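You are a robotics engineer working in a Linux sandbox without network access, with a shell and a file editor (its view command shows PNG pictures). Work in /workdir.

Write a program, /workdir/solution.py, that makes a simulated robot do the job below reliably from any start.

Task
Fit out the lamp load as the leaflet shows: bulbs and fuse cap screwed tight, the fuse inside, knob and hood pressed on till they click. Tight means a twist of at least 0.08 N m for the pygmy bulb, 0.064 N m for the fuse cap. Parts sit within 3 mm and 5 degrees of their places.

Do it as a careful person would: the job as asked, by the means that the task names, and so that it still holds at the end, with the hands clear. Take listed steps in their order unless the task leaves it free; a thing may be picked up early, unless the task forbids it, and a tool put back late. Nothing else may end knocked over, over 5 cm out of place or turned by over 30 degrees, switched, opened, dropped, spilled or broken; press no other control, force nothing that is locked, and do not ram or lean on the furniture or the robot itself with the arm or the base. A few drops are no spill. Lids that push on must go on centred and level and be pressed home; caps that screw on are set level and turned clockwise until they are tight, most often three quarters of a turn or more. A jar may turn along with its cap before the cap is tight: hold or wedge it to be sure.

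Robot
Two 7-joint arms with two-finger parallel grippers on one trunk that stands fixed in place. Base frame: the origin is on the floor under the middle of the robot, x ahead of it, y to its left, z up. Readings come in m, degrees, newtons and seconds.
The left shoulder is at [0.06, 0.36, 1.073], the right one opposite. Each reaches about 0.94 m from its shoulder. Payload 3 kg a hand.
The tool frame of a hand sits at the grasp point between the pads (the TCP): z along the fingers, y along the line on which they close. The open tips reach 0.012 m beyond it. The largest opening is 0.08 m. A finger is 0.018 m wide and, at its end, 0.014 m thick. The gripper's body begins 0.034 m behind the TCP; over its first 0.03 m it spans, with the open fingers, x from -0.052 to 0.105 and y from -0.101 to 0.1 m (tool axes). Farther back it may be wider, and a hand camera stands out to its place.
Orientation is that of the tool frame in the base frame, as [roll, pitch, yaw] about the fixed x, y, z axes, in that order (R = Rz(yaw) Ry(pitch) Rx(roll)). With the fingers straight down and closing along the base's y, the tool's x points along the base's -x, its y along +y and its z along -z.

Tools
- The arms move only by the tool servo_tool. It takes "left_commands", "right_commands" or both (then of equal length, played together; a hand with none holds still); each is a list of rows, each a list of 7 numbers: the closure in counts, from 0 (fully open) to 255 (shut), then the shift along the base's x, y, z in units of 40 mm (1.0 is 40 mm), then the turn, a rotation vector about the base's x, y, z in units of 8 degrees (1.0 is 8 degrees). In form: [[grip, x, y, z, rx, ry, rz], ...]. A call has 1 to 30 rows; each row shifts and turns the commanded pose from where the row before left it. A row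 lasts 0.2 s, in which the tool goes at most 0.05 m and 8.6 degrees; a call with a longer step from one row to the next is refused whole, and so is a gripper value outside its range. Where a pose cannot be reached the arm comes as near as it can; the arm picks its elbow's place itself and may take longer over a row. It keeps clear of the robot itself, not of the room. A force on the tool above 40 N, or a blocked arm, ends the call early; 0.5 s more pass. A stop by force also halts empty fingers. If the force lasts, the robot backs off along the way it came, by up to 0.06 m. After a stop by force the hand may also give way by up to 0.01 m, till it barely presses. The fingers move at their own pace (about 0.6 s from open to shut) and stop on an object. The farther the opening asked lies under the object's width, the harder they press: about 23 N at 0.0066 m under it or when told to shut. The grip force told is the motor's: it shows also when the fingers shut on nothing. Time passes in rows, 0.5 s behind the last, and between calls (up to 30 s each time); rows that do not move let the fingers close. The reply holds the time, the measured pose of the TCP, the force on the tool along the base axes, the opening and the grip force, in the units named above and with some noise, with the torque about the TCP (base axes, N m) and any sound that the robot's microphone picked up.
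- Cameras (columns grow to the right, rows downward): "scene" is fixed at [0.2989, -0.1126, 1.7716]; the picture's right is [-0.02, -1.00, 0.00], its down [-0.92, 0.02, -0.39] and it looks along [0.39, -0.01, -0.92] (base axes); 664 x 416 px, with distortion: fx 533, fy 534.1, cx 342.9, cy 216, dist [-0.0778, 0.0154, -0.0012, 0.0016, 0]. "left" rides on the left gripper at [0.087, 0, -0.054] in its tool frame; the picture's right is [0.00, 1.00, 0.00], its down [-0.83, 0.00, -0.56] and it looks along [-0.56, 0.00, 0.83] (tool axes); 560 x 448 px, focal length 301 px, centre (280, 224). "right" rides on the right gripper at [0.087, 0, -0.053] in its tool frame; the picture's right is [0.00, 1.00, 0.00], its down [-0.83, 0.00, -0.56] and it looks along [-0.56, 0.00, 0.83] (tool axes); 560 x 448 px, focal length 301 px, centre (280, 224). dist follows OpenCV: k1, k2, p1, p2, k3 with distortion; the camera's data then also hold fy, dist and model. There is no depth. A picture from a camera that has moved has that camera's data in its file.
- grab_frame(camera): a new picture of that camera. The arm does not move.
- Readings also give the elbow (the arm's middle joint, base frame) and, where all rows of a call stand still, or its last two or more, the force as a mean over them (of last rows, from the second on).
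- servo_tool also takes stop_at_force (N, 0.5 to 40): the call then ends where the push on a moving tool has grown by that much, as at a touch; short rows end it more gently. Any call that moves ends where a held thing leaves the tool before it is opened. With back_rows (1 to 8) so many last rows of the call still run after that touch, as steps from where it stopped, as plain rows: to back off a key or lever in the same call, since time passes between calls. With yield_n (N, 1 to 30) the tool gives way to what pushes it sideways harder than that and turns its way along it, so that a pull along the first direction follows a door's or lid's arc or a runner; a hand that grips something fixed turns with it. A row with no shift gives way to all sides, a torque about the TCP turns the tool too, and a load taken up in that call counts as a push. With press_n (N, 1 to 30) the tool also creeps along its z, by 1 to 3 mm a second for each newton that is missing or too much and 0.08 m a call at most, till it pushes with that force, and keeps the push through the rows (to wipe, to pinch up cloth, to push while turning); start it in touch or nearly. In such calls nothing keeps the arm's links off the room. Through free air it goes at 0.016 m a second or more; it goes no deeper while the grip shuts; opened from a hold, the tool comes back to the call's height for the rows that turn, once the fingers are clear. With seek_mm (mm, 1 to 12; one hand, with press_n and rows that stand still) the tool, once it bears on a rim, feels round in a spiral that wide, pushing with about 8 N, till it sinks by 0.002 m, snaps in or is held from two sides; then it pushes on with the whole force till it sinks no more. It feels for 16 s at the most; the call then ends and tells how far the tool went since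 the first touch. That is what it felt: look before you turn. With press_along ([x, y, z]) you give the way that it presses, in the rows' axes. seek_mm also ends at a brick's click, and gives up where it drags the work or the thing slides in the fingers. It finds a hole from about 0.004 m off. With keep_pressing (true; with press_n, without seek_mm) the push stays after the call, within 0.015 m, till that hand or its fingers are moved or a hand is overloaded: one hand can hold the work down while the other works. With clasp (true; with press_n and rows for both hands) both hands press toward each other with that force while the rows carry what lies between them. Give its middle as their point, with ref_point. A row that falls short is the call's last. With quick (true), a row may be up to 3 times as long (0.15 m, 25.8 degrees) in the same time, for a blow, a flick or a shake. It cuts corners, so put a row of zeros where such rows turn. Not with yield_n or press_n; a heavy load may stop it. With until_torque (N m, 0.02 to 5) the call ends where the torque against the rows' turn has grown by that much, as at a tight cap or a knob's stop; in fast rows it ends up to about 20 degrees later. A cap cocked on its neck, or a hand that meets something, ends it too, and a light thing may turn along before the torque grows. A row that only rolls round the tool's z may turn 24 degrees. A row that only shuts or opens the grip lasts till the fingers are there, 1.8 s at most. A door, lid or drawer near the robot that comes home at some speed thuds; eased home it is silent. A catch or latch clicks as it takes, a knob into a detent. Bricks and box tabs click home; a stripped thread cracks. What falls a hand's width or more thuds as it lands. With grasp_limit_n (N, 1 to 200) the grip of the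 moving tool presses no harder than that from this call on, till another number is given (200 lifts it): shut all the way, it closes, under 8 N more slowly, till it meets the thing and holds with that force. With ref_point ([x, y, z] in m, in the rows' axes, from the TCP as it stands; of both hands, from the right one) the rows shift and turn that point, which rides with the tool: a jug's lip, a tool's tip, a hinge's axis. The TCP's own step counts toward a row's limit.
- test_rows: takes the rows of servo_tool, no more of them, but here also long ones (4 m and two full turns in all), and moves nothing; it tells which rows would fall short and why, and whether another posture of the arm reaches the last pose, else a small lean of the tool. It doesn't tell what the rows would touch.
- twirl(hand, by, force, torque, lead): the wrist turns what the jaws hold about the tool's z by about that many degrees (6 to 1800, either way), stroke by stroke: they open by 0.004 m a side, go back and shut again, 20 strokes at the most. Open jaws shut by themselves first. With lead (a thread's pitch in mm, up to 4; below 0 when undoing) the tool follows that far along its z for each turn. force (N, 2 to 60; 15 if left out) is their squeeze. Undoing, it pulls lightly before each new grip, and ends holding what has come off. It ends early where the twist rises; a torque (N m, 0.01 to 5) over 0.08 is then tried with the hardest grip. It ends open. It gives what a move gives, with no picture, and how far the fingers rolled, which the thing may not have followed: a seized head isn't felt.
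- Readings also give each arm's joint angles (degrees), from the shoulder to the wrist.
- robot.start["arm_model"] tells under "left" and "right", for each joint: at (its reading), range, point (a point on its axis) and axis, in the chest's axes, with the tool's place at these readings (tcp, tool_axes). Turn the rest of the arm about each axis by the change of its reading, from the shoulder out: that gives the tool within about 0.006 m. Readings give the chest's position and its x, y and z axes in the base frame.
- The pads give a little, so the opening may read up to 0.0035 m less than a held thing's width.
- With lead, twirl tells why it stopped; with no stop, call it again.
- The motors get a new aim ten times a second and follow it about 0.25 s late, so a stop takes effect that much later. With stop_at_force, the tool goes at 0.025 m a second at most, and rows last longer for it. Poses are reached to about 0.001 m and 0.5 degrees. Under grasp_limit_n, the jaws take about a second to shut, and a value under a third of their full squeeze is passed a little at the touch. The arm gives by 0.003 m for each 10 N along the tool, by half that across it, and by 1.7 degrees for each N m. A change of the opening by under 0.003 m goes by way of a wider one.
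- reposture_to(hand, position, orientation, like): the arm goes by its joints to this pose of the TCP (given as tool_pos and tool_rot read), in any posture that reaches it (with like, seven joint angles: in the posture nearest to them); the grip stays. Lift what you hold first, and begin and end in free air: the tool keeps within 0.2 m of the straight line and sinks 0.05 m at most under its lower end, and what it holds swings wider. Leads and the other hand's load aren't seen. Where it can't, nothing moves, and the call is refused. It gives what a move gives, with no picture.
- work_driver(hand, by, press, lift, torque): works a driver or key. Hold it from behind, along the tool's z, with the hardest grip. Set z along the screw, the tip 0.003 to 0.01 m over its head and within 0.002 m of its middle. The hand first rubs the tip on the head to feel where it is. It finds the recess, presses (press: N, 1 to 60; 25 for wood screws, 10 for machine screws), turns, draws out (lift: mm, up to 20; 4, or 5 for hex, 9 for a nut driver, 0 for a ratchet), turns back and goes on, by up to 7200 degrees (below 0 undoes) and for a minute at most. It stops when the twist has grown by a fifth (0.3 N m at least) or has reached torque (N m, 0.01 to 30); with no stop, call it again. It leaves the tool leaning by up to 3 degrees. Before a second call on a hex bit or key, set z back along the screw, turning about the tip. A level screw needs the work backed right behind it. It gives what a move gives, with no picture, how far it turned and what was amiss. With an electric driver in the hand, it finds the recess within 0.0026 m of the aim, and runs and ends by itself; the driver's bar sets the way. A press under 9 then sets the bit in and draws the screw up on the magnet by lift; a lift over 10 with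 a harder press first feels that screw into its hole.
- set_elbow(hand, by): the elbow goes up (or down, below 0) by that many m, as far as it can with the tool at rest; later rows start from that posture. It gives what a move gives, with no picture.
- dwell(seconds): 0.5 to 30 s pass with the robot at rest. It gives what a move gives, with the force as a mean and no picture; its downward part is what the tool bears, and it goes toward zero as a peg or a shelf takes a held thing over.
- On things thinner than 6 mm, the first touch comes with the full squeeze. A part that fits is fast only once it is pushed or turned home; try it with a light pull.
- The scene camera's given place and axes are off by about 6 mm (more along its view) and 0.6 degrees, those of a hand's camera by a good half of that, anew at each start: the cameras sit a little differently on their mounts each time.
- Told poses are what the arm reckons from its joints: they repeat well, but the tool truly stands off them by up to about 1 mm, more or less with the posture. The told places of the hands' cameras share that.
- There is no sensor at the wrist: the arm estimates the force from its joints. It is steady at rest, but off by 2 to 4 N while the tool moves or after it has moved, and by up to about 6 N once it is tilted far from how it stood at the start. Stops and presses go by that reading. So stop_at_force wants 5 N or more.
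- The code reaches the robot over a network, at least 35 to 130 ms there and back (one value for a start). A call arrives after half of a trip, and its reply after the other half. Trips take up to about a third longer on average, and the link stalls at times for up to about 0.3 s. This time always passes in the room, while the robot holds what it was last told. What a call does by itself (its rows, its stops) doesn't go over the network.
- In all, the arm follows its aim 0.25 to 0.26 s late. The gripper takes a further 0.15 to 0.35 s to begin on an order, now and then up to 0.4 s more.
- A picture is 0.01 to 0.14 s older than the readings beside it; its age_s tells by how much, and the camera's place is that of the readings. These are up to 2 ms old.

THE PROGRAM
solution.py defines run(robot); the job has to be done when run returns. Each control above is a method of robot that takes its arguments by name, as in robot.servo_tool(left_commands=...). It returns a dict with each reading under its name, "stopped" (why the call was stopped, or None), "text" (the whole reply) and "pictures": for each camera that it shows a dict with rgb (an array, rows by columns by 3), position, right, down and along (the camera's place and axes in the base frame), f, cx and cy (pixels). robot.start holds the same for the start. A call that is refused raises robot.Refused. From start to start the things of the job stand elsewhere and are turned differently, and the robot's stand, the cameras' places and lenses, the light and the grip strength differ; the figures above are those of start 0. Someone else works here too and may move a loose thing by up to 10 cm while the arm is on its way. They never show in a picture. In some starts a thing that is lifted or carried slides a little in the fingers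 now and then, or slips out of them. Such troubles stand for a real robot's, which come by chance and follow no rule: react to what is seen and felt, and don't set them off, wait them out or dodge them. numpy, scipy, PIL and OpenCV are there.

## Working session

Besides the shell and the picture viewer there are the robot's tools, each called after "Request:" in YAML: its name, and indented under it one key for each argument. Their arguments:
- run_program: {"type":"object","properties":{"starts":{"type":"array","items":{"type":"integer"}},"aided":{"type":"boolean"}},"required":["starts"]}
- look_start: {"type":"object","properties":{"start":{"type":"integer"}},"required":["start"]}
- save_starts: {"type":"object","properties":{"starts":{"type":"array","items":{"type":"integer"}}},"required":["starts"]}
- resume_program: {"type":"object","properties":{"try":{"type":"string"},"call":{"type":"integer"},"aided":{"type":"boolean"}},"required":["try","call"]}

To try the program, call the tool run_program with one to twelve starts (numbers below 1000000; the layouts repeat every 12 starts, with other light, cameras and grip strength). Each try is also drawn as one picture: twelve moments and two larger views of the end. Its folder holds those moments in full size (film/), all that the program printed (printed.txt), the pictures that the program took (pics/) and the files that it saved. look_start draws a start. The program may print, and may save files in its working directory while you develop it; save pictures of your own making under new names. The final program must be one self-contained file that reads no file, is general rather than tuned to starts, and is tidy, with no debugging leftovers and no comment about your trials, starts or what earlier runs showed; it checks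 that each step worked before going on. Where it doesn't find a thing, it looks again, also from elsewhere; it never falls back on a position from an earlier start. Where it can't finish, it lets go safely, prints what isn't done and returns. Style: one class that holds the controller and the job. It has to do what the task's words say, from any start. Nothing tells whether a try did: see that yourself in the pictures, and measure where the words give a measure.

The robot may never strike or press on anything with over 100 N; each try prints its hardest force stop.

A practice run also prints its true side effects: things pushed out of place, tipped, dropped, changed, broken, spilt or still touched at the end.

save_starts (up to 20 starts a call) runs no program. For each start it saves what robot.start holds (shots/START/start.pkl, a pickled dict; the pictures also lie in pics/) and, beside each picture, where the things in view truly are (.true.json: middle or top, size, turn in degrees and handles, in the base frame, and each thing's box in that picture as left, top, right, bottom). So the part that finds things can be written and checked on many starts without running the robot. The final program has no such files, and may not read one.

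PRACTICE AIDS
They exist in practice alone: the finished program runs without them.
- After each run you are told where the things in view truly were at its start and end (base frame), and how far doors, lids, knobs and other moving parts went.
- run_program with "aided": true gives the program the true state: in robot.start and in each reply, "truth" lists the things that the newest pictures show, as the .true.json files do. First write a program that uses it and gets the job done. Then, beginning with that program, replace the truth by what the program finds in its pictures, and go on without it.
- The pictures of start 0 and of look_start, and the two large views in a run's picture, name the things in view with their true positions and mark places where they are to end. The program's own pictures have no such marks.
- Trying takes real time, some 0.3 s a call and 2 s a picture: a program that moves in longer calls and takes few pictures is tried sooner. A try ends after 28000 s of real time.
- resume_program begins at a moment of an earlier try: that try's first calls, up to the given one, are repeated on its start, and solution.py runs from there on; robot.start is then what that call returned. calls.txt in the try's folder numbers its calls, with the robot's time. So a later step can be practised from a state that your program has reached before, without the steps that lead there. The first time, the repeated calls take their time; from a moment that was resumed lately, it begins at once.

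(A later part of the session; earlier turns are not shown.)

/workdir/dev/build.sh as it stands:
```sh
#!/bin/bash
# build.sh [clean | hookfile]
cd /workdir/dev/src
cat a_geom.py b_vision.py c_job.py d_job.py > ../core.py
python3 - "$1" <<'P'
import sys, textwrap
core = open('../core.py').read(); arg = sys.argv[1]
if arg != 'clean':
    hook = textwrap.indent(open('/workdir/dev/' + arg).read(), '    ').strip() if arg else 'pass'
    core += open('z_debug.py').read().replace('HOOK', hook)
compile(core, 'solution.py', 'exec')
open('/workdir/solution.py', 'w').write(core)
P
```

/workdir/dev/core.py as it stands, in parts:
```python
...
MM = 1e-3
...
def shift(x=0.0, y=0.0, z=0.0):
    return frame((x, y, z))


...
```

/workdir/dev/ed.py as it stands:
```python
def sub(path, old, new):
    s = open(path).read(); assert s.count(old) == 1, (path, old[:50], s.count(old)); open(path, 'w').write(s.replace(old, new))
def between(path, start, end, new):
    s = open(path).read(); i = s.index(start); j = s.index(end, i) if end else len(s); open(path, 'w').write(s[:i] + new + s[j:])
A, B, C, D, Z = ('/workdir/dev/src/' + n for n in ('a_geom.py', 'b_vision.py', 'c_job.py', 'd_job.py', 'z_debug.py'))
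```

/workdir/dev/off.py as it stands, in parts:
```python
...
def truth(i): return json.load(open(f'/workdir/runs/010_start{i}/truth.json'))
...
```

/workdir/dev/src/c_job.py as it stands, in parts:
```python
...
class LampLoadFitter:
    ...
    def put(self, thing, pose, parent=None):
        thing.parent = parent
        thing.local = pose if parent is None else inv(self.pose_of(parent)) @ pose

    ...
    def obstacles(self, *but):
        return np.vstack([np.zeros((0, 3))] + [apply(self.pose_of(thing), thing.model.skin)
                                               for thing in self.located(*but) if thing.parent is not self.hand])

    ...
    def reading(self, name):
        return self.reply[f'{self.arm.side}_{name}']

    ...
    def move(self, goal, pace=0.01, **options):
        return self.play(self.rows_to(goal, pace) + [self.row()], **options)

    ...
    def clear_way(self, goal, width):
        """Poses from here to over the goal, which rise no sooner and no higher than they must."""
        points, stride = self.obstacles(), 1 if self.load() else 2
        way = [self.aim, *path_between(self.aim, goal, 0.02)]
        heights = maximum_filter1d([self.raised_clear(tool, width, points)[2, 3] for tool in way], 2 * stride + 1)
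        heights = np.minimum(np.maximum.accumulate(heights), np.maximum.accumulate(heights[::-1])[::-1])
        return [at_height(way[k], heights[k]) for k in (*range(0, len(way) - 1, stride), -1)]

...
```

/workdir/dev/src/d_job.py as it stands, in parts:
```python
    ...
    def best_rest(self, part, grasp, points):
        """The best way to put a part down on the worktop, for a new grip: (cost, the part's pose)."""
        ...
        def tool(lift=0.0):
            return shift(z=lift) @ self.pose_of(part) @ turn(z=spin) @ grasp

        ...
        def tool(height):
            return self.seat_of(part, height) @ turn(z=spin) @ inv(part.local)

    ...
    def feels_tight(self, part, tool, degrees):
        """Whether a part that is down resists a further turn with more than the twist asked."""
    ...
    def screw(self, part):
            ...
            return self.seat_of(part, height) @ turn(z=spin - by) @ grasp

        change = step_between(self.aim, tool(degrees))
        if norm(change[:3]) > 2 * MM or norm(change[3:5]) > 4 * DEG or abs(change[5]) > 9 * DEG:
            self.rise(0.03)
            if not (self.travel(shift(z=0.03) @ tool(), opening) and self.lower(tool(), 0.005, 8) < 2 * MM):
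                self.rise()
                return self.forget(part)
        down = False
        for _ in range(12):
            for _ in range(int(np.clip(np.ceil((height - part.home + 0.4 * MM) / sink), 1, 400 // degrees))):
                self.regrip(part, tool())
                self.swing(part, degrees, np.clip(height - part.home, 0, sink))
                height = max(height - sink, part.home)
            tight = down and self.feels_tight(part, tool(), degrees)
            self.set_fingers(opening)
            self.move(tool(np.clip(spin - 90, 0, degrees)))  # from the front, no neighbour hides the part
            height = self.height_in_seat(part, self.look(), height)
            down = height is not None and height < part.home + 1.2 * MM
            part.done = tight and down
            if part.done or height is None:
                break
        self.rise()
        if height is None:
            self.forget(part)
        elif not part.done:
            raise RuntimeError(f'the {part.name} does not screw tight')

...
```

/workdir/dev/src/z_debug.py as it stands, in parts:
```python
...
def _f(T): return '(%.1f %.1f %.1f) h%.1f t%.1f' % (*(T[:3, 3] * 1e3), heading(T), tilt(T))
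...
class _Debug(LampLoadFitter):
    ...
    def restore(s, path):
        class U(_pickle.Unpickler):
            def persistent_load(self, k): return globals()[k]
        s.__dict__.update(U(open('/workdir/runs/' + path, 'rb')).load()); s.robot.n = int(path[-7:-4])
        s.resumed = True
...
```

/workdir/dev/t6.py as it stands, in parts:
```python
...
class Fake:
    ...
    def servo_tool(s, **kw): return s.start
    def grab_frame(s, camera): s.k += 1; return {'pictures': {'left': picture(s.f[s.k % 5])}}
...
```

```bash
cd /workdir/dev; cat off.py; grep -n leaflet /workdir/runs/037_start60/log.txt | cut -c1-200; python3 - <<'P'
import json
L=[json.loads(l) for l in open('/workdir/runs/037_start60/truth.jsonl')]
for n,t in L:
    if n in (1,2,3,316,331):
        print(n,[(x['name'],x['centre'],x['size'],x['yaw']) for x in t if x['name'] in('leaflet','amber hood')])
P
ls /workdir/runs/037_start60/pics | tail -22; sed -n 322,332p /workdir/runs/037_start60/calls.txt | cut -c1-300
```

```text
"""offline helpers"""
import sys, json, glob, pickle, time
sys.path.insert(0, '/workdir/dev')
import numpy as np, cv2
def picture(f):
    if f.endswith('.pkl'): return pickle.load(open(f, 'rb'))[0]
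    p = json.load(open(f[:-4] + '.json')); p['rgb'] = cv2.imread(f)[:, :, ::-1]; return p
def survey_files(i): return sorted(glob.glob(f'/workdir/runs/010_start{i}/pics/*_left.png'))[1:]
def truth(i): return json.load(open(f'/workdir/runs/010_start{i}/truth.json'))
exec(open('/workdir/dev/src/a_geom.py').read() + open('/workdir/dev/src/b_vision.py').read())
_s = pickle.load(open('/workdir/shots/0/start.pkl', 'rb'))
CAM = inv(frame(_s['left_tool_pos'], Rotation.from_euler('xyz', _s['left_tool_rot'], degrees=True).as_matrix())) @ read_picture(_s['pictures']['left']).camera
def load(f, opening=0.08):
    v = read_picture(picture(f)); v.tool = v.camera @ inv(CAM); v.fingers = v.hand = hand_bodies(v.tool, opening)[:2]; return v
def draw(view, mount, items, sc=2, others=(), rot=True, hand=True):
    im = cv2.resize(np.clip(view.image[:, :, ::-1] * 1.3, 0, 255).astype(np.uint8), None, fx=sc, fy=sc, interpolation=cv2.INTER_CUBIC)
    cam = view.camera @ mount
    for model, pose in items:
        pts, n = trace(view, cam, model, pose, [o for o in list(others) + (view.hand if hand else []) if o[1] is not pose], 3)
        for u, v in (project(view, cam, apply(pose, pts)) + 0.5) * sc - 0.5:
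            cv2.circle(im, (int(u * 16), int(v * 16)), 12, (0, 255, 0), -1, cv2.LINE_AA, 4)
    return im[::-1, ::-1] if rot else im
def fmt(T): return '(%.1f %.1f %.1f) yaw %.2f tilt %.2f' % (*(T[:3, 3] * 1e3), heading(T), tilt(T))
def fm(m): s = step_between(np.eye(4), m); return str((s[:3] * 1e3).round(2)) + str((s[3:] / DEG).round(2))
def state(path):
    import core
    class U(pickle.Unpickler):
        def persistent_load(self, k): return getattr(core, k)
    j = core.LampLoadFitter.__new__(core.LampLoadFitter); j.__dict__.update(U(open('/workdir/runs/' + path, 'rb')).load())
    if 'arm' not in j.__dict__:
        j.arm = core.Record(side='left', eye=j.eye, mount=j.mount, shoulder=j.shoulder)
        j.arms = dict(left=j.arm, right=core.Record(side='right', eye=j.eye, mount=j.mount, shoulder=j.shoulder * (1, -1, 1)))
    return j
def pics(run): return sorted(glob.glob(f'/workdir/runs/{run}/pics/*_left.png'))
def grabs(run): return [int(l.split()[0][1:]) for l in open(f'/workdir/runs/{run}/log.txt') if l.strip().endswith('grab_frame')]
def pic(run, n):
    g = grabs(run); return pics(run)[-len(g):][g.index(n)]
24: search leaflet -> None 0.63/473 0.43/519 0.41/525 0.64/473 0.42/524 0.39/527 (806.1 -173.1 741.6) h-0.0 t0.4   cpu 1.7
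3 [('amber hood', [0.751, -0.106, 0.78], [0.148, 0.053, 0.08], 11.0)]
316 [('amber hood', [0.751, -0.106, 0.78], [0.148, 0.053, 0.08], 11.0)]
331 [('amber hood', [0.67, -0.099, 0.78], [0.148, 0.053, 0.08], -1.0)]
378_left.json
378_left.png
380_left.json
380_left.png
382_left.json
382_left.png
384_left.json
384_left.png
387_left.json
387_left.png
391_left.json
391_left.png
397_left.json
397_left.png
401_left.json
401_left.png
404_left.json
404_left.png
406_left.json
406_left.png
415_left.json
415_left.png
322 729.4 s grab_frame
323 730.5 s servo_tool
324 732.2 s servo_tool
325 735.0 s servo_tool
326 736.3 s servo_tool
327 737.7 s servo_tool
328 739.2 s servo_tool
329 740.8 s servo_tool
330 744.4 s servo_tool
331 744.5 s grab_frame
332 748.2 s servo_tool
```

View /workdir/runs/037_start60/film.png

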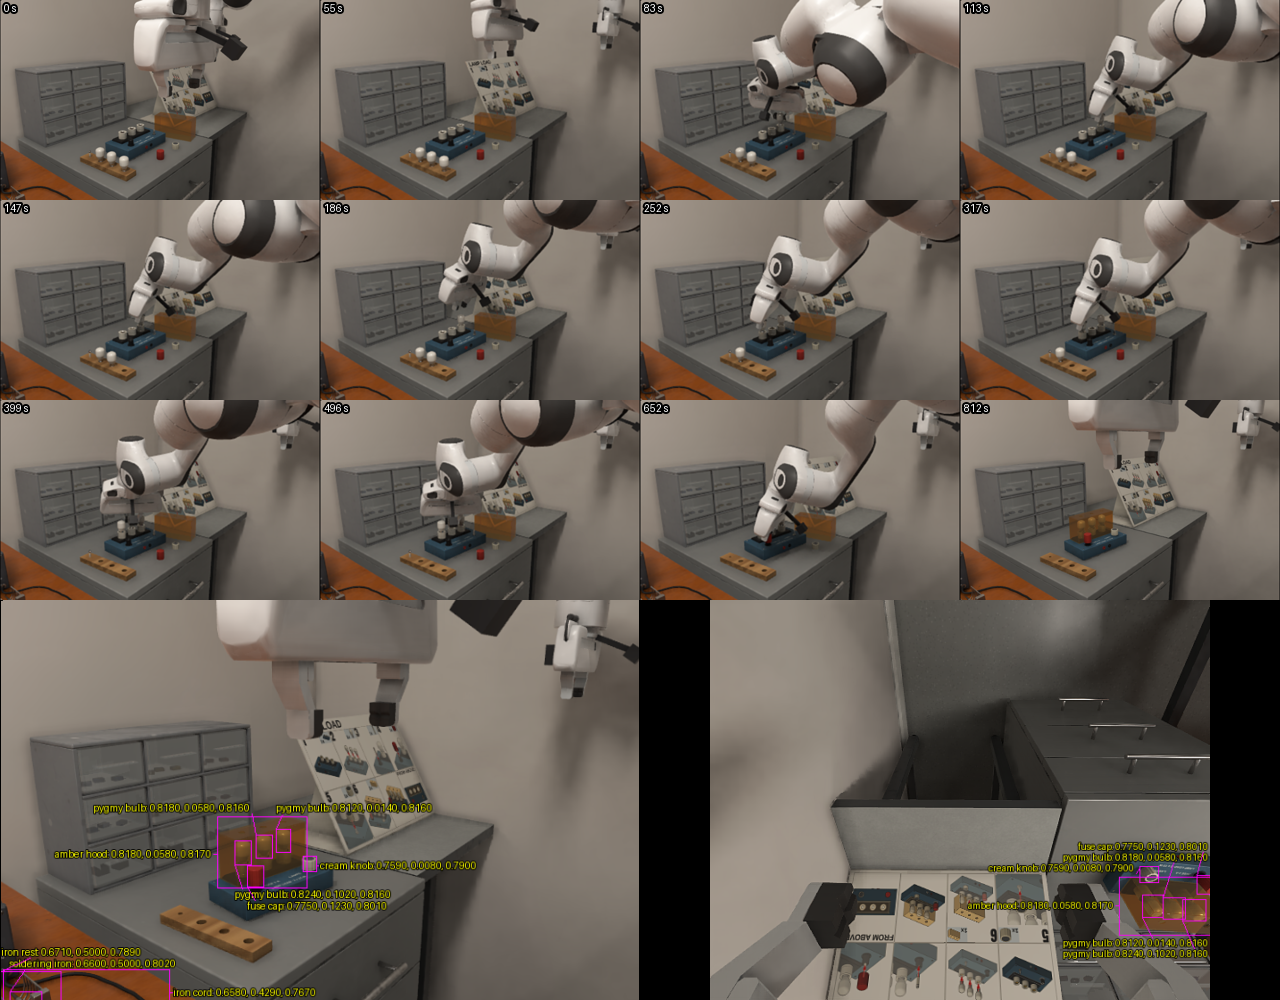

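```bash
cd /workdir/dev; cp /workdir/solution.py /workdir/dev/old/solution_037.py; cat > /workdir/solution.py <<'P'
def run(robot):
    for c in ('scene', 'left', 'right'):
        robot.grab_frame(camera=c)
    r = robot.dwell(seconds=1)
    print(r['text'])
    for k in range(3):
        r = robot.servo_tool(left_commands=[[255, 0, 0, -0.05, 0, 0, 0], [255, 0, 0, 0, 0, 0, 0]])
        print(r['left_tool_pos'], r['left_contact_force'], r['left_moment'], r['left_joint angles'], r['stopped'])
P
```

```text
(no output)
```

Request:
resume_program:
  try: "037_start60"
  call: 325
  aided: true

```text
start 60: the program ran to its end; ended at 740 s after 7 calls; force stops 0; side effects: load hood is still touched; picture: runs/038_start60/film.png
truly, at the start (base frame, m): slim fuse middle [0.837, 0.224, 0.76], turned -88.0 degrees; pygmy bulb middle [0.696, 0.217, 0.771], turned -88.0 degrees; pygmy bulb middle [0.743, 0.219, 0.771], turned -88.0 degrees; pygmy bulb middle [0.79, 0.221, 0.771], turned -88.0 degrees; fuse cap middle [0.681, 0.076, 0.753], turned -95.0 degrees; cream knob middle [0.687, -0.016, 0.749], turned -91.0 degrees; amber hood middle [0.751, -0.106, 0.78], turned 11.0 degrees; iron cord middle [0.658, 0.429, 0.767]; soldering iron middle [0.66, 0.5, 0.802], turned 0.0 degrees; lamp load case middle [0.795, 0.06, 0.772], turned -90.0 degrees; iron rest middle [0.671, 0.5, 0.789], turned -90.0 degrees; bulb rack middle [0.766, 0.22, 0.748], turned -88.0 degrees; leaflet middle [0.899, -0.383, 0.873], turned -90.0 degrees
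truly, at the end (base frame, m): pygmy bulb middle [0.812, 0.014, 0.816], turned 116.0 degrees; pygmy bulb middle [0.824, 0.102, 0.816], turned 125.0 degrees; pygmy bulb middle [0.818, 0.058, 0.816], turned 57.0 degrees; fuse cap middle [0.775, 0.122, 0.801], turned -52.0 degrees; cream knob middle [0.759, 0.008, 0.79], turned -77.0 degrees; amber hood middle [0.671, -0.1, 0.78], turned -1.0 degrees; lamp load case middle [0.796, 0.061, 0.772], turned -98.0 degrees; top drawer unit drawer middle [0.833, 0.06, 0.623], slid to 0.0 (shut 0.0, open 0.485); bulb rack middle [0.766, 0.22, 0.748], turned -88.0 degrees; leaflet middle [0.899, -0.383, 0.873], turned -90.0 degrees; film capacitor middle [1.083, -0.1, 0.839], turned -80.0 degrees; film capacitor middle [1.083, -0.038, 0.839], turned -108.0 degrees; heat sink middle [1.091, -0.09, 0.759], turned -90.0 degrees; film capacitor middle [1.083, -0.098, 0.923], turned -107.0 degrees; heat sink middle [1.091, -0.05, 0.759], turned -100.0 degrees; film capacitor middle [1.094, -0.069, 0.839], turned -94.0 degrees
truly, parts that move: top drawer unit drawer slides from 0 (shut) to 485 (open) mm: 0 at the start, 0 to 0 on the way, 0 at the end; brass wool slides from 0 (shut) to 12 (open) mm: -0 at the start, -0 to -0 on the way, -0 at the end; middle drawer unit drawer slides from 0 (shut) to 485 (open) mm: 0 at the start, 0 to 0 on the way, 0 at the end
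t: 736.9
left_tool_pos: [0.6554, -0.0986, 0.8239]
left_tool_rot: [-179.7, 29.9, -179.7]
left_contact_force: [-1.0, -1.1, 2.4]
left_mean force: [-1.1, -1.21, 2.46]
left_moment: [0.19, 0.15, -0.14]
left_grip_width: 0.0529
left_grasp_force: 38.0
left_joint angles: [48.4, 47.8, -12.2, 92.7, -31.6, 20.0, 70.0]
left_elbow: [0.2639, 0.1561, 1.2261]
right_tool_pos: [0.4399, -0.3599, 1.0829]
right_tool_rot: [-180.0, -0.1, 179.9]
right_contact_force: [-1.9, -0.2, 1.1]
right_mean force: [-1.72, -0.35, 0.96]
right_moment: [0.01, -0.13, 0.06]
right_grip_width: 0.0799
right_grasp_force: 0.2
right_joint angles: [6.0, -30.5, -5.5, 146.8, -3.1, 63.6, 2.7]
right_elbow: [-0.0281, -0.377, 1.387]
chest position: [-0.0002, 0.0, 1.073]
chest axes: [[1.0, 0.0, 0.0001], [0.0, 1.0, 0.0], [-0.0001, 0.0, 1.0]]
[0.6554, -0.0986, 0.8239] [-0.9, 0.4, 6.1] [0.23, 0.22, -0.19] [48.4, 47.8, -12.2, 92.7, -31.6, 20.0, 70.0] None
[0.6554, -0.0987, 0.8239] [-1.3, 1.6, 9.5] [0.24, 0.3, -0.19] [48.4, 47.8, -12.2, 92.7, -31.5, 20.0, 70.0] None
[0.6554, -0.0988, 0.8238] [-2.1, 2.4, 12.3] [0.3, 0.31, -0.19] [48.4, 47.9, -12.2, 92.6, -31.5, 20.1, 70.0] None
```

```bash
cd /workdir/dev; for f in h_far.py h_lay.py h_drop.py h_noscrew.py h_mix.py; do echo "--- $f"; cat $f; done
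python3 - <<'P'
import sys; sys.path.insert(0,'/workdir/dev')
from ed import *
sub(D, """        down = False
        for _ in range(12):
            for _ in range(int(np.clip(np.ceil((height - part.home + 0.4 * MM) / sink), 1, 400 // degrees))):""",
"""        rounds_down = 0
        for _ in range(14):
            for _ in range(int(np.clip(np.ceil((height - part.home + 0.6 * MM) / sink), 1, 400 // degrees))):""")
sub(D, """            tight = down and self.feels_tight(part, tool(), degrees)
""", """            # The torque reads coarsely. Slipping pads, which twist harder than asked, show in a part that stays put.
            tight = rounds_down > 0 and (self.feels_tight(part, tool(), degrees) or rounds_down > 3)
""")
sub(D, """            down = height is not None and height < part.home + 1.2 * MM
            part.done = tight and down
""", """            rounds_down = rounds_down + 1 if height is not None and height < part.home + 1.2 * MM else 0
            part.done = tight and rounds_down > 0
""")
P
./build.sh h_far.py; awk 'length>120 {print FILENAME": "FNR": "length}' src/[a-d]_*.py
```

```text
--- h_far.py
job.begin(); job.resumed = True
for p in job.parts[:-1]: p.done = True
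job.park(); job.use('right'); P0 = job.hood.local.copy()
for x, y in product((0.90, 0.89, 0.88), (-0.105, -0.095, -0.088)):
    job.hood.local = P = shift(x=x - P0[0, 3], y=y - P0[1, 3]) @ P0; plan = job.plan_pick(job.hood)
    if plan: break
job.hood.local = P0; g, spin, op = plan
T = P0 @ turn(z=spin) @ g
job.travel(shift(z=0.03) @ T, op); job.lower(T, 0.005, 8); job.set_fingers(0); job.put(job.hood, P0, job.hand)
job.move(shift(z=0.005) @ T); job.move(shift(z=0.005) @ P @ turn(z=spin) @ g); job.move(P @ turn(z=spin) @ g); job.set_fingers(op); job.put(job.hood, P); job.rise(); job.park()
job.put(job.hood, P0); job.use('left')
--- h_lay.py
def _skip(s, part): s.set_fingers(part.width + 7 * MM); s.rise(); part.done = True
_Debug.screw = _skip
_rng = np.random.default_rng(int(robot.start['left_tool_pos'][0] * 1e4))
_set_in = _Debug.set_in; _laid = []
def _lay(s, part):
    if part is s.hood or part is s.bulbs[1] or any(p is part for p in _laid): return _set_in(s, part)
    _laid.append(part); points = s.obstacles(part); grasp = inv(part.local)
    for k in range(200):
        yaw = _rng.uniform(-180, 60); lean = -65 if part is not s.knob else -68
        places = s.free_places(part, turn(z=yaw) @ turn(y=-lean), points)
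        tool = places[int(_rng.integers(0, 4))] @ grasp
        if s.awkwardness(tool) < np.inf and s.crowding(tool, part, 14 * MM, points) < np.inf: break
        places = s.free_places(part, turn(z=yaw) @ turn(y=40), points)
        tool = places[int(_rng.integers(0, 4))] @ grasp
        if k > 60 and s.awkwardness(tool) < np.inf and s.crowding(tool, part, 14 * MM, points) < np.inf: break
    else: return _set_in(s, part)
    _log('DROP', part.name, k)
    s.travel(shift(z=0.012) @ tool); s.lower(tool, 2 * MM, 7); s.set_fingers(part.width + 14 * MM); s.forget(part); s.rise()
_Debug.set_in = _lay
_asm = _Debug.assemble
def _try(s, part):
    try: _asm(s, part)
    except RuntimeError as e:
        _log('FAILED', e); print('FAILED', e); s.withdraw(); s.use('left'); part.done = True
_Debug.assemble = _try
--- h_drop.py
def _skip(s, part): s.set_fingers(part.width + 7 * MM); s.rise(); part.done = True
_Debug.screw = _skip
_rng = np.random.default_rng(int(robot.start['left_tool_pos'][0] * 1e4) + 1)
_travel = _Debug.travel; _dropped = []
def _drop(s, goal, opening=None):
    part = (s.load() or [None])[0]
    if part is None or any(p is part for p in _dropped): return _travel(s, goal, opening)
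    _dropped.append(part)
    if _rng.random() > 0.5: return _travel(s, goal, opening)
    def play(rows, **o):
        del s.play
        k = int(_rng.integers(2, len(rows) - 2)); _log('DROP', part.name, k, len(rows))
        rows = [r if i < k else [round(255 * (1 - (part.width + 3 * MM) / OPEN))] + r[1:] for i, r in enumerate(rows)]
        s.aim = s.measured(); s.opening = part.width + 3 * MM
        s.reply = s.robot.servo_tool(left_commands=(rows[:k + 3] + [s.row()])[:30]); s.opening = 0
        s.reply = s.robot.servo_tool(left_commands=[s.row()]); s.aim = s.hand.local = s.measured()
        return False
    s.play = play
    return _travel(s, goal, opening)
_Debug.travel = _drop
_asm = _Debug.assemble
def _try(s, part):
    try: _asm(s, part)
    except RuntimeError as e:
        _log('FAILED', e); print('FAILED', e); part.done = True
        if s.load(): s.set_fingers(OPEN); s.forget(part)
_Debug.assemble = _try
--- h_noscrew.py
def _skip(s, part): s.set_fingers(part.width + 7 * MM); s.rise(); part.done = True
_Debug.screw = _skip
--- h_mix.py
if abs(robot.start['left_tool_pos'][0] - X0) < 1e-4: pass
src/a_geom.py: 91: 124
src/b_vision.py: 121: 122
src/c_job.py: 17: 127
src/c_job.py: 31: 127
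src/d_job.py: 41: 121
src/d_job.py: 112: 125
src/d_job.py: 201: 125
```

Request:
run_program:
  starts: [35,43]
  aided: true

```text
start 35: the program ran to its end; ended at 213 s after 90 calls; force stops 1, the hardest at 45 N; side effects: none; picture: runs/039_start35/film.png
truly, at the start (base frame, m): slim fuse middle [0.843, 0.196, 0.76], turned -91.0 degrees; pygmy bulb middle [0.702, 0.199, 0.771], turned -91.0 degrees; pygmy bulb middle [0.749, 0.198, 0.771], turned -91.0 degrees; pygmy bulb middle [0.796, 0.197, 0.771], turned -91.0 degrees; fuse cap middle [0.684, 0.086, 0.753], turned -103.0 degrees; cream knob middle [0.712, 0.008, 0.749], turned -88.0 degrees; amber hood middle [0.809, -0.099, 0.78], turned 6.0 degrees; soldering iron middle [0.66, 0.5, 0.802], turned 0.0 degrees; iron cord middle [0.658, 0.429, 0.767]; iron rest middle [0.671, 0.5, 0.789], turned -90.0 degrees; bulb rack middle [0.772, 0.198, 0.748], turned -91.0 degrees; lamp load case middle [0.795, 0.06, 0.772], turned -90.0 degrees; brass wool middle [0.7, 0.6, 0.783], slid to -0.0 (shut 0.0, open 0.012); brass wool pot middle [0.7, 0.6, 0.775], turned -90.0 degrees
truly, at the end (base frame, m): slim fuse middle [0.843, 0.196, 0.76], turned -91.0 degrees; pygmy bulb middle [0.702, 0.199, 0.771], turned -91.0 degrees; pygmy bulb middle [0.749, 0.198, 0.771], turned -91.0 degrees; pygmy bulb middle [0.796, 0.197, 0.771], turned -91.0 degrees; fuse cap middle [0.684, 0.086, 0.753], turned -103.0 degrees; cream knob middle [0.712, 0.008, 0.749], turned -88.0 degrees; amber hood middle [0.817, 0.06, 0.817], turned -90.0 degrees; soldering iron middle [0.66, 0.5, 0.802], turned 0.0 degrees; iron cord middle [0.658, 0.429, 0.767]; iron rest middle [0.671, 0.5, 0.789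], turned -90.0 degrees; leaflet middle [0.87, -0.384, 0.873], turned -88.0 degrees
truly, parts that move: brass wool slides from 0 (shut) to 12 (open) mm: -0 at the start, -0 to -0 on the way, -0 at the end; top drawer unit drawer slides from 0 (shut) to 485 (open) mm: 0 at the start, 0 to 0 on the way, 0 at the end; bottom right parts cabinet drawer slides from 0 (shut) to 125 (open) mm: 0 at the start, 0 to 0 on the way, 0 at the end
t 213 wall 262 calls 90

start 43: the program ran to its end; ended at 144 s after 61 calls; force stops 0; side effects: none; picture: runs/039_start43/film.png
truly, at the start (base frame, m): slim fuse middle [0.83, 0.195, 0.76], turned -104.0 degrees; pygmy bulb middle [0.693, 0.23, 0.771], turned -104.0 degrees; pygmy bulb middle [0.739, 0.218, 0.771], turned -104.0 degrees; pygmy bulb middle [0.784, 0.207, 0.771], turned -104.0 degrees; fuse cap middle [0.657, 0.048, 0.753], turned -72.0 degrees; cream knob middle [0.674, -0.024, 0.749], turned -115.0 degrees; amber hood middle [0.81, -0.09, 0.78], turned -10.0 degrees; soldering iron middle [0.66, 0.5, 0.802], turned 0.0 degrees; iron cord middle [0.658, 0.429, 0.767]; iron rest middle [0.671, 0.5, 0.789], turned -90.0 degrees; bulb rack middle [0.761, 0.213, 0.748], turned -104.0 degrees
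truly, at the end (base frame, m): pygmy bulb middle [0.693, 0.23, 0.771], turned -104.0 degrees; pygmy bulb middle [0.739, 0.218, 0.771], turned -104.0 degrees; pygmy bulb middle [0.784, 0.207, 0.771], turned -104.0 degrees; fuse cap middle [0.657, 0.048, 0.753], turned -72.0 degrees; cream knob middle [0.674, -0.024, 0.749], turned -115.0 degrees; amber hood middle [0.817, 0.06, 0.817], turned -90.0 degrees; soldering iron middle [0.66, 0.5, 0.802], turned 0.0 degrees; iron cord middle [0.658, 0.429, 0.767]; iron rest middle [0.671, 0.5, 0.789], turned -90.0 degrees
truly, parts that move: top drawer unit drawer slides from 0 (shut) to 485 (open) mm: 0 at the start, 0 to 0 on the way, 0 at the end; top middle parts cabinet drawer slides from 0 (shut) to 125 (open) mm: 0 at the start, 0 to 0 on the way, 0 at the end; middle middle parts cabinet drawer slides from 0 (shut) to 125 (open) mm: 0 at the start, 0 to 0 on the way, 0 at the end; top right parts cabinet drawer slides from 0 (shut) to 125 (open) mm: 0 at the start, 0 to 0 on the way, 0 at the end; middle right parts cabinet drawer slides from 0 (shut) to 125 (open) mm: 0 at the start, 0 to 0 on the way, 0 at the end; bottom right parts cabinet drawer slides from 0 (shut) to 125 (open) mm: 0 at the start, 0 to 0 on the way, 0 at the end; top left parts cabinet drawer slides from 0 (shut) to 125 (open) mm: 0 at the start, 0 to 0 on the way, 0 at the end; middle left parts cabinet drawer slides from 0 (shut) to 125 (open) mm: 0 at the start, 0 to 0 on the way, 0 at the end
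t 144 wall 186 calls 61
```

```bash
cd /workdir/dev; grep -v "^ track\|grab_frame" /workdir/runs/039_start35/log.txt | sed -n 14,200p | cut -c1-200
```

```text
 search fuse -> None 0.73/69 (842.4 195.7 742.9) h0.0 t0.0  err(-0.6 -0.3 -1.4) true yaw -91.0 tilt 0 
 search fuse cap -> None 0.97/392 0.73/521 0.00/0 0.00/0 (683.9 85.5 739.0) h0.1 t0.1  err(-0.1 -0.5 -0.7) true yaw -103.0 tilt 0 
 search knob -> None 0.90/287 0.84/178 0.11/6 0.59/19 0.75/14 0.58/5 (712.1 7.4 739.4) h-0.3 t0.0  err(0.1 -0.6 -0.8) true yaw -88.0 tilt 0 cpu 0.8
   #12 51s servo17  (439.8 359.8 1082.8) 0/0 F 1.2 0.7 0.4 Mz -0.13 E(-26 300 1382) w80.0 0.1 off -0.1 -0.2 -0.2|-0.1 -0.1 -0.0 
 plan_pick hood -> None  (900.0 -105.0 738.9) h6.0 t0.1  err(91.0 -5.9 -1.1) true yaw 6.0 tilt 0 
 plan_pick hood -> None  (900.0 -95.0 738.9) h6.0 t0.1  err(91.0 4.1 -1.1) true yaw 6.0 tilt 0 
 plan_pick hood -> None  (900.0 -88.0 738.9) h6.0 t0.1  err(91.0 11.1 -1.1) true yaw 6.0 tilt 0 
 plan_pick hood ->   (890.0 -105.0 738.9) h6.0 t0.1  err(81.0 -5.9 -1.1) true yaw 6.0 tilt 0 
   #13 56s servoR19  (745.8 -107.2 839.1) 50/6 F 0.3 1.6 0.5 Mz 0.11 E(268 -128 1172) w67.1 0.1 off 0.4 -0.5 0.2|-0.0 -0.1 0.1 
   #14 57s servoR6 {'stop_at_force': 8} (746.0 -107.3 809.5) 50/6 F 0.4 0.7 0.7 Mz 0.14 E(272 -123 1146) w67.1 0.1 off 0.6 -0.6 0.6|-0.0 -0.1 0.1 
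   #15 59s servoR1  (746.0 -107.4 809.4) 50/6 F 1.1 1.2 1.2 Mz 0.19 E(272 -123 1146) w52.8 42.6 off 0.6 -0.7 0.5|-0.0 -0.1 0.1 
   #16 60s servoR2  (745.8 -106.9 814.2) 50/6 F -0.4 2.1 -0.5 Mz -0.07 E(272 -124 1151) w52.8 42.4 off 0.4 -0.2 0.3|-0.1 0.0 0.1 
   #17 63s servoR10  (824.9 -111.6 814.6) 50/6 F 1.5 0.9 -0.9 Mz 0.11 E(335 -198 1145) w52.8 43.5 off -0.4 0.1 0.7|0.0 0.0 0.1 
   #18 64s servoR2  (825.5 -112.3 809.2) 50/6 F 0.0 1.2 -0.8 Mz -0.01 E(335 -197 1140) w52.8 43.4 off 0.2 -0.6 0.3|-0.0 -0.1 0.1 
   #19 65s servoR1  (825.5 -112.1 809.2) 50/6 F 0.9 0.7 -0.5 Mz 0.09 E(335 -197 1140) w66.9 0.1 off 0.2 -0.4 0.3|-0.0 -0.1 0.1 
   #20 66s servoR5  (825.5 -111.9 854.5) 50/6 F 1.2 1.2 2.2 Mz -0.03 E(330 -210 1179) w66.9 0.2 off 0.2 -0.2 0.6|-0.0 -0.1 0.1 
   #21 71s servoR21  (439.8 -359.8 1083.0) 0/0 F 0.1 -0.1 0.8 Mz 0.08 E(-29 -328 1386) w79.8 0.1 off -0.1 0.2 -0.0|0.0 -0.3 0.1 
>> survey hood #21 71s wall 90
   #22 75s servo16  (626.7 50.4 1065.2) -5/0 F 1.3 1.2 -0.2 Mz -0.03 E(256 324 1332) w80.0 0.1 off 0.3 0.1 0.3|-0.0 0.4 0.1 
   #24 79s servo15  (716.8 79.7 952.1) -0/35 F 0.4 0.5 -0.1 Mz 0.02 E(315 311 1271) w80.0 0.1 off 0.0 0.4 -0.2|-0.1 0.4 -0.1 
   #26 82s servo15  (725.5 85.0 874.0) 22/-20 F 0.4 0.0 -0.4 Mz 0.08 E(326 342 1262) w80.0 0.0 off 0.2 -0.4 0.1|0.1 0.2 -0.0 
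   #28 86s servo15  (794.8 119.0 894.1) 10/-90 F 0.0 -0.1 -1.1 Mz -0.12 E(372 366 1168) w80.0 0.1 off -0.4 0.2 -0.2|0.2 -0.1 0.0 
   #30 90s servo15  (705.0 41.9 985.9) -0/-50 F 0.0 0.9 -0.9 Mz 0.01 E(327 329 1258) w80.0 0.1 off -0.2 0.2 0.5|0.2 -0.1 -0.1 
 search hood -> None 0.84/469 0.85/469 0.85/469 0.85/469 0.84/469 0.85/468 (890.0 -105.2 739.1) h6.0 t0.1  err(1.1 -0.2 -0.9) true yaw 6.0 tilt 0 cpu 14.2
 plan_pick hood -> None  (890.0 -105.2 739.1) h6.0 t0.1  err(1.1 -0.2 -0.9) true yaw 6.0 tilt 0 
>> fetch hood #31 90s wall 124
   #32 108s servo17  (439.6 359.9 1082.9) -0/-0 F 0.3 -0.6 -0.4 Mz -0.09 E(-17 235 1365) w80.0 0.0 off -0.3 -0.1 -0.1|0.2 0.1 -0.1 
 plan_pick hood ->   (890.0 -105.2 739.1) h6.0 t0.1  err(1.1 -0.2 -0.9) true yaw 6.0 tilt 0 
   #33 113s servoR18  (626.5 51.1 1063.6) -5/-0 F -1.5 -0.5 0.7 Mz 0.08 E(281 -261 1292) w79.8 0.0 off 0.8 -0.3 -0.2|0.0 0.4 -0.1 
>> pick hood #34 113s wall 140
   #35 117s servoR16  (825.9 -112.3 855.0) 50/6 F -0.1 1.0 -0.4 Mz -0.02 E(338 -229 1183) w66.9 0.1 off 0.4 -0.4 0.8|0.0 0.4 -0.3 
   #37 118s servoR2  (826.4 -111.9 841.2) 49/6 F 0.8 0.5 -0.5 Mz 0.19 E(340 -223 1171) w66.9 0.0 off 0.2 0.1 0.1|-0.0 0.7 -0.3 
   #38 120s servoR7 {'stop_at_force': 8} (826.5 -112.3 809.6) 50/6 F -0.3 0.9 -1.0 Mz 0.09 E(339 -203 1139) w66.9 0.0 off 0.3 -0.3 0.5|-0.0 0.3 0.0 
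   #39 121s servoR1  (826.5 -112.3 809.4) 50/6 F -0.2 0.1 0.0 Mz 0.12 E(339 -203 1139) w66.9 0.1 off 0.3 -0.3 0.3|-0.1 0.3 -0.0 
   #41 122s servoR2  (826.5 -112.3 809.5) 50/6 F 0.3 0.2 0.0 Mz 0.1 E(339 -203 1139) w66.9 0.0 off 0.4 -0.4 0.3|-0.0 0.3 -0.3 
   #42 123s servoR2  (826.5 -112.4 809.4) 50/7 F 0.9 1.1 -0.8 Mz 0.01 E(339 -204 1139) w66.9 0.0 off 0.4 -0.5 0.2|-0.0 0.3 0.2 
   #43 124s servoR2  (825.8 -111.7 809.4) 50/7 F 0.4 0.9 0.0 Mz -0.04 E(339 -203 1139) w66.9 0.0 off -0.4 0.2 0.2|-0.0 0.3 0.2 
   #44 126s servoR1 {'grasp_limit_n': 200} (825.8 -111.9 809.0) 50/7 F 1.1 1.8 -0.5 Mz 0.01 E(339 -202 1138) w52.8 43.0 off -0.4 0.0 -0.2|-0.0 0.3 0.2 
>> withdraw  #44 126s wall 153
>> put_down hood #44 126s wall 153
   #45 130s servoR17  (645.3 -101.6 833.6) 51/-0 F 0.3 -2.7 26.4 Mz 0.13 E(176 -72 1176) w52.1 40.4 off 0.5 -1.3 12.6|0.1 -0.9 -0.2 
>> put_down hood #45 130s wall 159
   #46 132s servoR7  (646.6 -102.0 833.4) 50/-0 F -0.2 1.8 1.2 Mz -0.02 E(181 -78 1184) w52.2 40.1 off 1.9 -1.6 12.3|0.2 0.2 -0.2 ['stopped in row 6 (right hand): the force on the tool passed its limi
>> put_down hood #46 132s wall 162
   #47 134s servoR7  (644.6 -99.9 833.3) 50/-0 F -2.3 -1.5 30.8 Mz 0.09 E(176 -74 1179) w52.2 40.3 off -0.1 0.5 12.2|0.2 -0.6 -0.3 
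   #48 138s servoR27  (480.5 -306.1 1030.2) 10/1 F -0.2 -0.4 -0.7 Mz 0.13 E(34 -485 1374) w80.0 0.0 off 40.6 53.9 -52.8|0.2 -9.7 0.7 ['the right forearm leant on something, up to 30 N', 'stopped in ro
>> set_in hood #48 138s wall 168
>> survey hood #48 138s wall 168
   #49 142s servo16  (625.9 50.1 1065.4) -5/0 F 0.2 0.1 -0.7 Mz -0.02 E(276 356 1318) w80.0 0.0 off -0.5 -0.2 0.5|0.0 -0.2 0.1 ['the right forearm leant on something, up to 23 N']
   #51 146s servo15  (716.8 79.5 952.3) 0/35 F 0.4 1.7 0.1 Mz 0.1 E(329 341 1257) w80.0 0.0 off 0.0 0.2 0.0|0.1 -0.0 -0.3 ['the right forearm leant on something, up to 9 N']
   #53 150s servo15  (725.1 85.3 873.9) 22/-20 F 1.4 -0.4 0.7 Mz 0.06 E(338 381 1243) w80.0 0.1 off -0.2 -0.1 0.0|0.2 0.3 0.1 ['the right forearm leant on something, up to 16 N']
   #55 153s servo15  (794.7 118.0 894.5) 10/-90 F 0.1 -0.2 -0.1 Mz -0.13 E(376 379 1151) w80.0 0.1 off -0.5 -0.8 0.2|-0.2 0.1 0.1 ['the right forearm leant on something, up to 9 N']
   #57 157s servo15  (704.6 40.9 985.7) 0/-50 F 0.3 -0.4 -0.7 Mz -0.14 E(340 349 1241) w80.0 0.0 off -0.6 -0.8 0.3|-0.2 0.1 -0.0 ['the right forearm leant on something, up to 6 N']
 search hood -> None 0.87/471 0.87/472 0.87/470 0.87/472 0.48/458 0.87/470 (718.2 -103.8 738.7) h6.5 t0.2  err(0.1 -0.6 -1.3) true yaw 6.0 tilt 0 cpu 11.0
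 plan_pick hood ->   (718.2 -103.8 738.7) h6.5 t0.2  err(0.1 -0.6 -1.3) true yaw 6.0 tilt 0 
>> pick hood #58 157s wall 200
   #59 173s servo17  (703.4 -105.4 854.1) 30/6 F -1.0 -1.0 1.9 Mz 0.12 E(336 230 1188) w67.1 0.1 off 0.2 -0.2 0.5|0.2 -0.0 -0.2 ['the right forearm leant on something, up to 8 N']
   #61 174s servo2  (703.4 -104.9 840.9) 30/6 F 0.4 0.0 0.4 Mz 0.0 E(338 228 1182) w67.1 0.0 off -0.3 -0.8 0.0|0.0 -0.0 -0.3 
   #62 176s servo7 {'stop_at_force': 8} (703.6 -104.8 809.0) 30/6 F 0.2 -0.7 0.6 Mz 0.08 E(344 225 1162) w67.1 0.1 off -0.1 -0.7 0.1|0.1 0.1 -0.2 
   #63 177s servo1  (703.9 -104.7 809.3) 30/6 F 0.1 -0.6 0.8 Mz 0.03 E(344 225 1162) w67.1 0.0 off 0.2 -0.6 0.4|0.0 -0.0 -0.3 
   #65 178s servo2  (703.9 -104.7 809.3) 30/6 F -0.2 -0.9 0.9 Mz 0.07 E(344 225 1162) w67.1 0.1 off 0.2 -0.6 0.6|0.1 -0.1 -0.2 
   #66 179s servo2  (703.4 -103.9 809.6) 30/6 F 0.4 -1.6 0.6 Mz 0.07 E(344 225 1163) w67.1 0.1 off -0.2 0.2 0.8|0.1 -0.1 -0.1 
   #67 181s servo1 {'grasp_limit_n': 200} (703.3 -104.0 809.3) 30/6 F 0.2 -1.2 0.5 Mz 0.1 E(344 225 1162) w52.8 43.1 off -0.3 0.1 0.5|-0.0 -0.0 -0.1 
>> set_in hood #67 181s wall 217
   #68 186s servo21  (816.5 74.9 924.3) 30/-90 F 0.3 0.4 -1.7 Mz 0.02 E(383 378 1116) w52.8 42.5 off -0.4 -0.1 -0.6|0.2 -0.2 -0.2 ['the right forearm leant on something, up to 8 N']
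   #70 188s servo4  (816.6 74.6 916.5) 30/-90 F -1.0 -0.4 -0.3 Mz 0.14 E(384 377 1113) w52.8 42.8 off -0.0 -0.0 -0.1|0.1 0.2 -0.1 
   #72 192s servo17  (816.5 74.6 855.9) 30/-90 F 0.1 1.1 -1.5 Mz 0.05 E(386 374 1082) w52.8 43.0 off -0.2 -0.3 -0.2|0.2 0.2 -0.2 
   #74 193s servo2  (816.5 74.6 855.9) 30/-90 F -0.2 0.8 -1.6 Mz 0.09 E(386 374 1082) w52.8 43.5 off -0.2 -0.7 -0.2|0.3 0.3 -0.2 
   #75 194s servo2  (816.8 76.0 856.7) 30/-90 F 0.6 0.9 -1.4 Mz -0.04 E(386 378 1083) w52.8 42.8 off 0.1 0.7 0.6|-0.1 0.0 0.2 
   #76 195s servo2  (816.5 75.8 855.8) 30/-90 F 0.4 0.4 -2.2 Mz 0.0 E(386 378 1083) w52.8 42.7 off -0.2 0.4 -0.3|-0.1 0.0 0.2 
   #78 196s servo2  (816.5 75.8 855.9) 30/-90 F 0.0 0.4 -2.5 Mz 0.02 E(386 378 1083) w52.8 43.4 off -0.0 0.9 -0.5|-0.1 -0.0 0.2 
   #79 197s servo2  (816.4 74.3 856.4) 30/-90 F -0.3 0.2 -2.0 Mz 0.03 E(386 376 1082) w52.8 42.9 off -0.2 -0.6 0.0|-0.0 -0.0 -0.3 
   #80 198s servo2  (816.5 74.3 856.5) 30/-90 F 0.1 0.1 -1.9 Mz 0.02 E(386 376 1082) w52.8 42.8 off -0.1 -0.6 0.1|-0.0 -0.0 -0.3 
   #81 200s servo6 {'stop_at_force': 7} (817.0 75.0 848.9) 30/-90 F 0.5 -0.3 -0.2 Mz 0.07 E(386 375 1079) w52.8 43.2 off 0.4 0.1 0.0|-0.1 -0.0 -0.3 
>> press  #81 200s wall 245
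   #82 201s servo1 {'stop_at_force': 20} (816.9 75.1 848.8) 30/-90 F 0.5 -0.2 -0.2 Mz 0.08 E(386 375 1079) w52.8 43.1 off 0.3 0.2 -0.1|-0.1 -0.0 -0.3 
   #83 202s servo2  (816.5 74.9 847.7) 30/-90 F 1.4 0.6 0.8 Mz -0.05 E(386 374 1078) w52.8 42.9 off -0.1 -0.0 0.3|-0.1 -0.0 -0.2 
   #84 203s servo2  (816.6 75.0 847.1) 30/-90 F 1.2 0.5 2.4 Mz 0.0 E(386 374 1078) w52.8 43.1 off -0.0 0.1 1.2|-0.1 0.1 -0.2 
   #85 204s servo2  (816.8 74.5 846.1) 30/-90 F 5.6 0.2 5.2 Mz -0.26 E(386 372 1077) w52.8 43.0 off 0.2 -0.4 1.7|-0.1 0.3 -0.2 ['heard: snap']
   #86 205s servo2  (816.8 74.5 846.1) 30/-90 F 5.2 -0.1 3.2 Mz -0.2 E(386 372 1077) w52.8 42.6 off 0.2 -0.4 0.7|-0.1 0.3 -0.2 
   #87 207s servo1  (816.8 74.5 846.0) 30/-90 F 1.0 0.7 1.1 Mz 0.03 E(386 372 1077) w59.9 0.0 off 0.2 -0.4 0.6|-0.1 0.4 -0.2 
>> check_seated hood #87 207s wall 255
   #88 208s servo5  (816.3 75.0 890.6) 30/-90 F 0.8 -0.2 0.0 Mz -0.25 E(385 379 1101) w59.9 0.1 off -0.3 0.1 0.2|0.2 -0.0 -0.2 
 height_in_seat hood -> 36.53 0.84/627 0.84/627 0.98/139 (816.9 59.5 775.9) h-90.0 t0.2  err(-0.2 -0.5 -1.1) true yaw -90.0 tilt 0 
>> withdraw  #89 208s wall 258
   #90 213s servo19  (439.6 359.4 1082.6) 0/0 F 1.7 0.5 -0.7 Mz -0.09 E(6 563 1323) w79.8 0.1 off -0.3 -0.6 -0.4|0.1 -0.2 0.1 ['the right forearm leant on something, up to 8 N']
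END 213s wall 262 [True, True, True, True, True, True, np.True_]
```

```bash
cd /workdir/dev; grep -n "" /workdir/runs/039_start35/calls.txt | sed -n 44,48p; cat > h_x.py <<'P'
job.restore('039_start35/state_044.pkl'); job.reply = robot.start
part = job.hood; points = job.obstacles(part)
pose = job.best_rest(part, inv(part.local), points)[1]; tool = pose @ inv(part.local)
way = job.clear_way(shift(z=0.012) @ tool, 0.053)
for w in way + [shift(z=0.012) @ tool]:
    job.move(w, 0.03); r = job.robot.grab_frame(camera='right')
    print(_f(w), [(t['centre'], t['tilt'], t['yaw']) for t in r['truth'] if t['name'] == 'amber hood'], job.reading('tool_pos'), job.reading('contact_force'), job.reading('grip_width'))
return
P
./build.sh h_x.py
```

```text
44:44 125.8 s servo_tool
45:45 129.9 s servo_tool
46:46 131.7 s servo_tool
47:47 133.7 s servo_tool
48:48 138.3 s servo_tool
```

Request:
resume_program:
  try: "039_start35"
  call: 44
  aided: true

```text
start 35: the program ran to its end; ended at 139 s after 24 calls; force stops 0; side effects: load hood is still touched; picture: runs/040_start35/film.png
truly, at the start (base frame, m): slim fuse middle [0.843, 0.196, 0.76], turned -91.0 degrees; pygmy bulb middle [0.702, 0.199, 0.771], turned -91.0 degrees; pygmy bulb middle [0.749, 0.198, 0.771], turned -91.0 degrees; pygmy bulb middle [0.796, 0.197, 0.771], turned -91.0 degrees; fuse cap middle [0.684, 0.086, 0.753], turned -103.0 degrees; cream knob middle [0.712, 0.008, 0.749], turned -88.0 degrees; amber hood middle [0.809, -0.099, 0.78], turned 6.0 degrees; soldering iron middle [0.66, 0.5, 0.802], turned 0.0 degrees; iron cord middle [0.658, 0.429, 0.767]; iron rest middle [0.671, 0.5, 0.789], turned -90.0 degrees; bulb rack middle [0.772, 0.198, 0.748],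 turned -91.0 degrees; lamp load case middle [0.795, 0.06, 0.772], turned -90.0 degrees; brass wool middle [0.7, 0.6, 0.783], slid to -0.0 (shut 0.0, open 0.012); brass wool pot middle [0.7, 0.6, 0.775], turned -90.0 degrees
truly, at the end (base frame, m): slim fuse middle [0.843, 0.196, 0.76], turned -91.0 degrees; pygmy bulb middle [0.702, 0.199, 0.771], turned -91.0 degrees; pygmy bulb middle [0.749, 0.198, 0.771], turned -91.0 degrees; pygmy bulb middle [0.796, 0.197, 0.771], turned -91.0 degrees; fuse cap middle [0.684, 0.086, 0.753], turned -103.0 degrees; cream knob middle [0.712, 0.008, 0.749], turned -88.0 degrees; amber hood middle [0.719, -0.099, 0.819], turned 0.0 degrees; lamp load case middle [0.795, 0.06, 0.772], turned -90.0 degrees; top drawer unit drawer middle [0.833, 0.06, 0.623], slid to 0.0 (shut 0.0, open 0.485); bulb rack middle [0.772, 0.198, 0.748], turned -91.0 degrees; leaflet middle [0.87, -0.384, 0.873], turned -88.0 degrees; soldering iron middle [0.66, 0.5, 0.802], turned 0.0 degrees; iron cord middle [0.658, 0.429, 0.767]; iron rest middle [0.671, 0.5, 0.789], turned -90.0 degrees; film capacitor middle [1.083, -0.1, 0.839], turned -80.0 degrees; film capacitor middle [1.083, -0.038, 0.839], turned -108.0 degrees
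truly, parts that move: brass wool slides from 0 (shut) to 12 (open) mm: -0 at the start, -0 to -0 on the way, -0 at the end; top drawer unit drawer slides from 0 (shut) to 485 (open) mm: 0 at the start, 0 to 0 on the way, 0 at the end
(826.2 -111.9 833.2) h6.4 t129.9 [([0.884, -0.104, 0.78], 0, 7.0)] [0.8263, -0.1113, 0.8339] [-0.1, 1.3, 0.7] 0.0521
(808.0 -110.8 833.2) h5.8 t130.0 [([0.866, -0.105, 0.78], 0, 6.0)] [0.8078, -0.1105, 0.8333] [-0.5, 2.4, 0.3] 0.0521
(789.9 -109.6 823.9) h5.2 t130.0 [([0.85, -0.103, 0.78], 0, 5.0)] [0.7917, -0.1082, 0.8332] [4.4, 1.2, 13.7] 0.0521
(771.7 -108.5 823.9) h4.5 t130.0 [([0.84, -0.104, 0.794], 12, 5.0)] [0.7739, -0.1096, 0.8346] [2.8, -3.3, 19.8] 0.0521
(753.6 -107.3 823.9) h3.9 t130.1 [([0.825, -0.103, 0.808], 26, 4.0)] [0.754, -0.1076, 0.8324] [-0.1, -2.1, 14.3] 0.0521
(735.5 -106.2 823.9) h3.3 t130.1 [([0.808, -0.102, 0.818], 39, 3.0)] [0.7353, -0.1059, 0.8264] [-0.1, 1.4, 3.1] 0.0521
(717.3 -105.0 823.9) h2.7 t130.1 [([0.79, -0.102, 0.819], 42, 3.0)] [0.7176, -0.1053, 0.8247] [1.2, 1.9, 1.7] 0.0521
(699.2 -103.9 823.9) h2.1 t130.2 [([0.771, -0.102, 0.819], 42, 2.0)] [0.699, -0.1044, 0.8243] [0.6, -0.2, 2.4] 0.0521
(681.0 -102.7 823.9) h1.4 t130.2 [([0.753, -0.1, 0.819], 42, 2.0)] [0.6806, -0.1028, 0.8244] [0.1, 1.0, 0.6] 0.0521
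(662.9 -101.5 823.9) h0.8 t130.2 [([0.735, -0.1, 0.819], 42, 1.0)] [0.6626, -0.1009, 0.8242] [1.0, 3.0, 0.6] 0.0521
(644.7 -100.4 823.9) h0.2 t130.3 [([0.718, -0.1, 0.819], 41, 1.0)] [0.6449, -0.1006, 0.8245] [-0.5, 0.9, 0.3] 0.0521
(644.7 -100.4 821.1) h0.2 t130.3 [([0.719, -0.099, 0.819], 42, 0.0)] [0.6448, -0.0999, 0.8221] [-1.5, -0.4, 2.9] 0.0521
```

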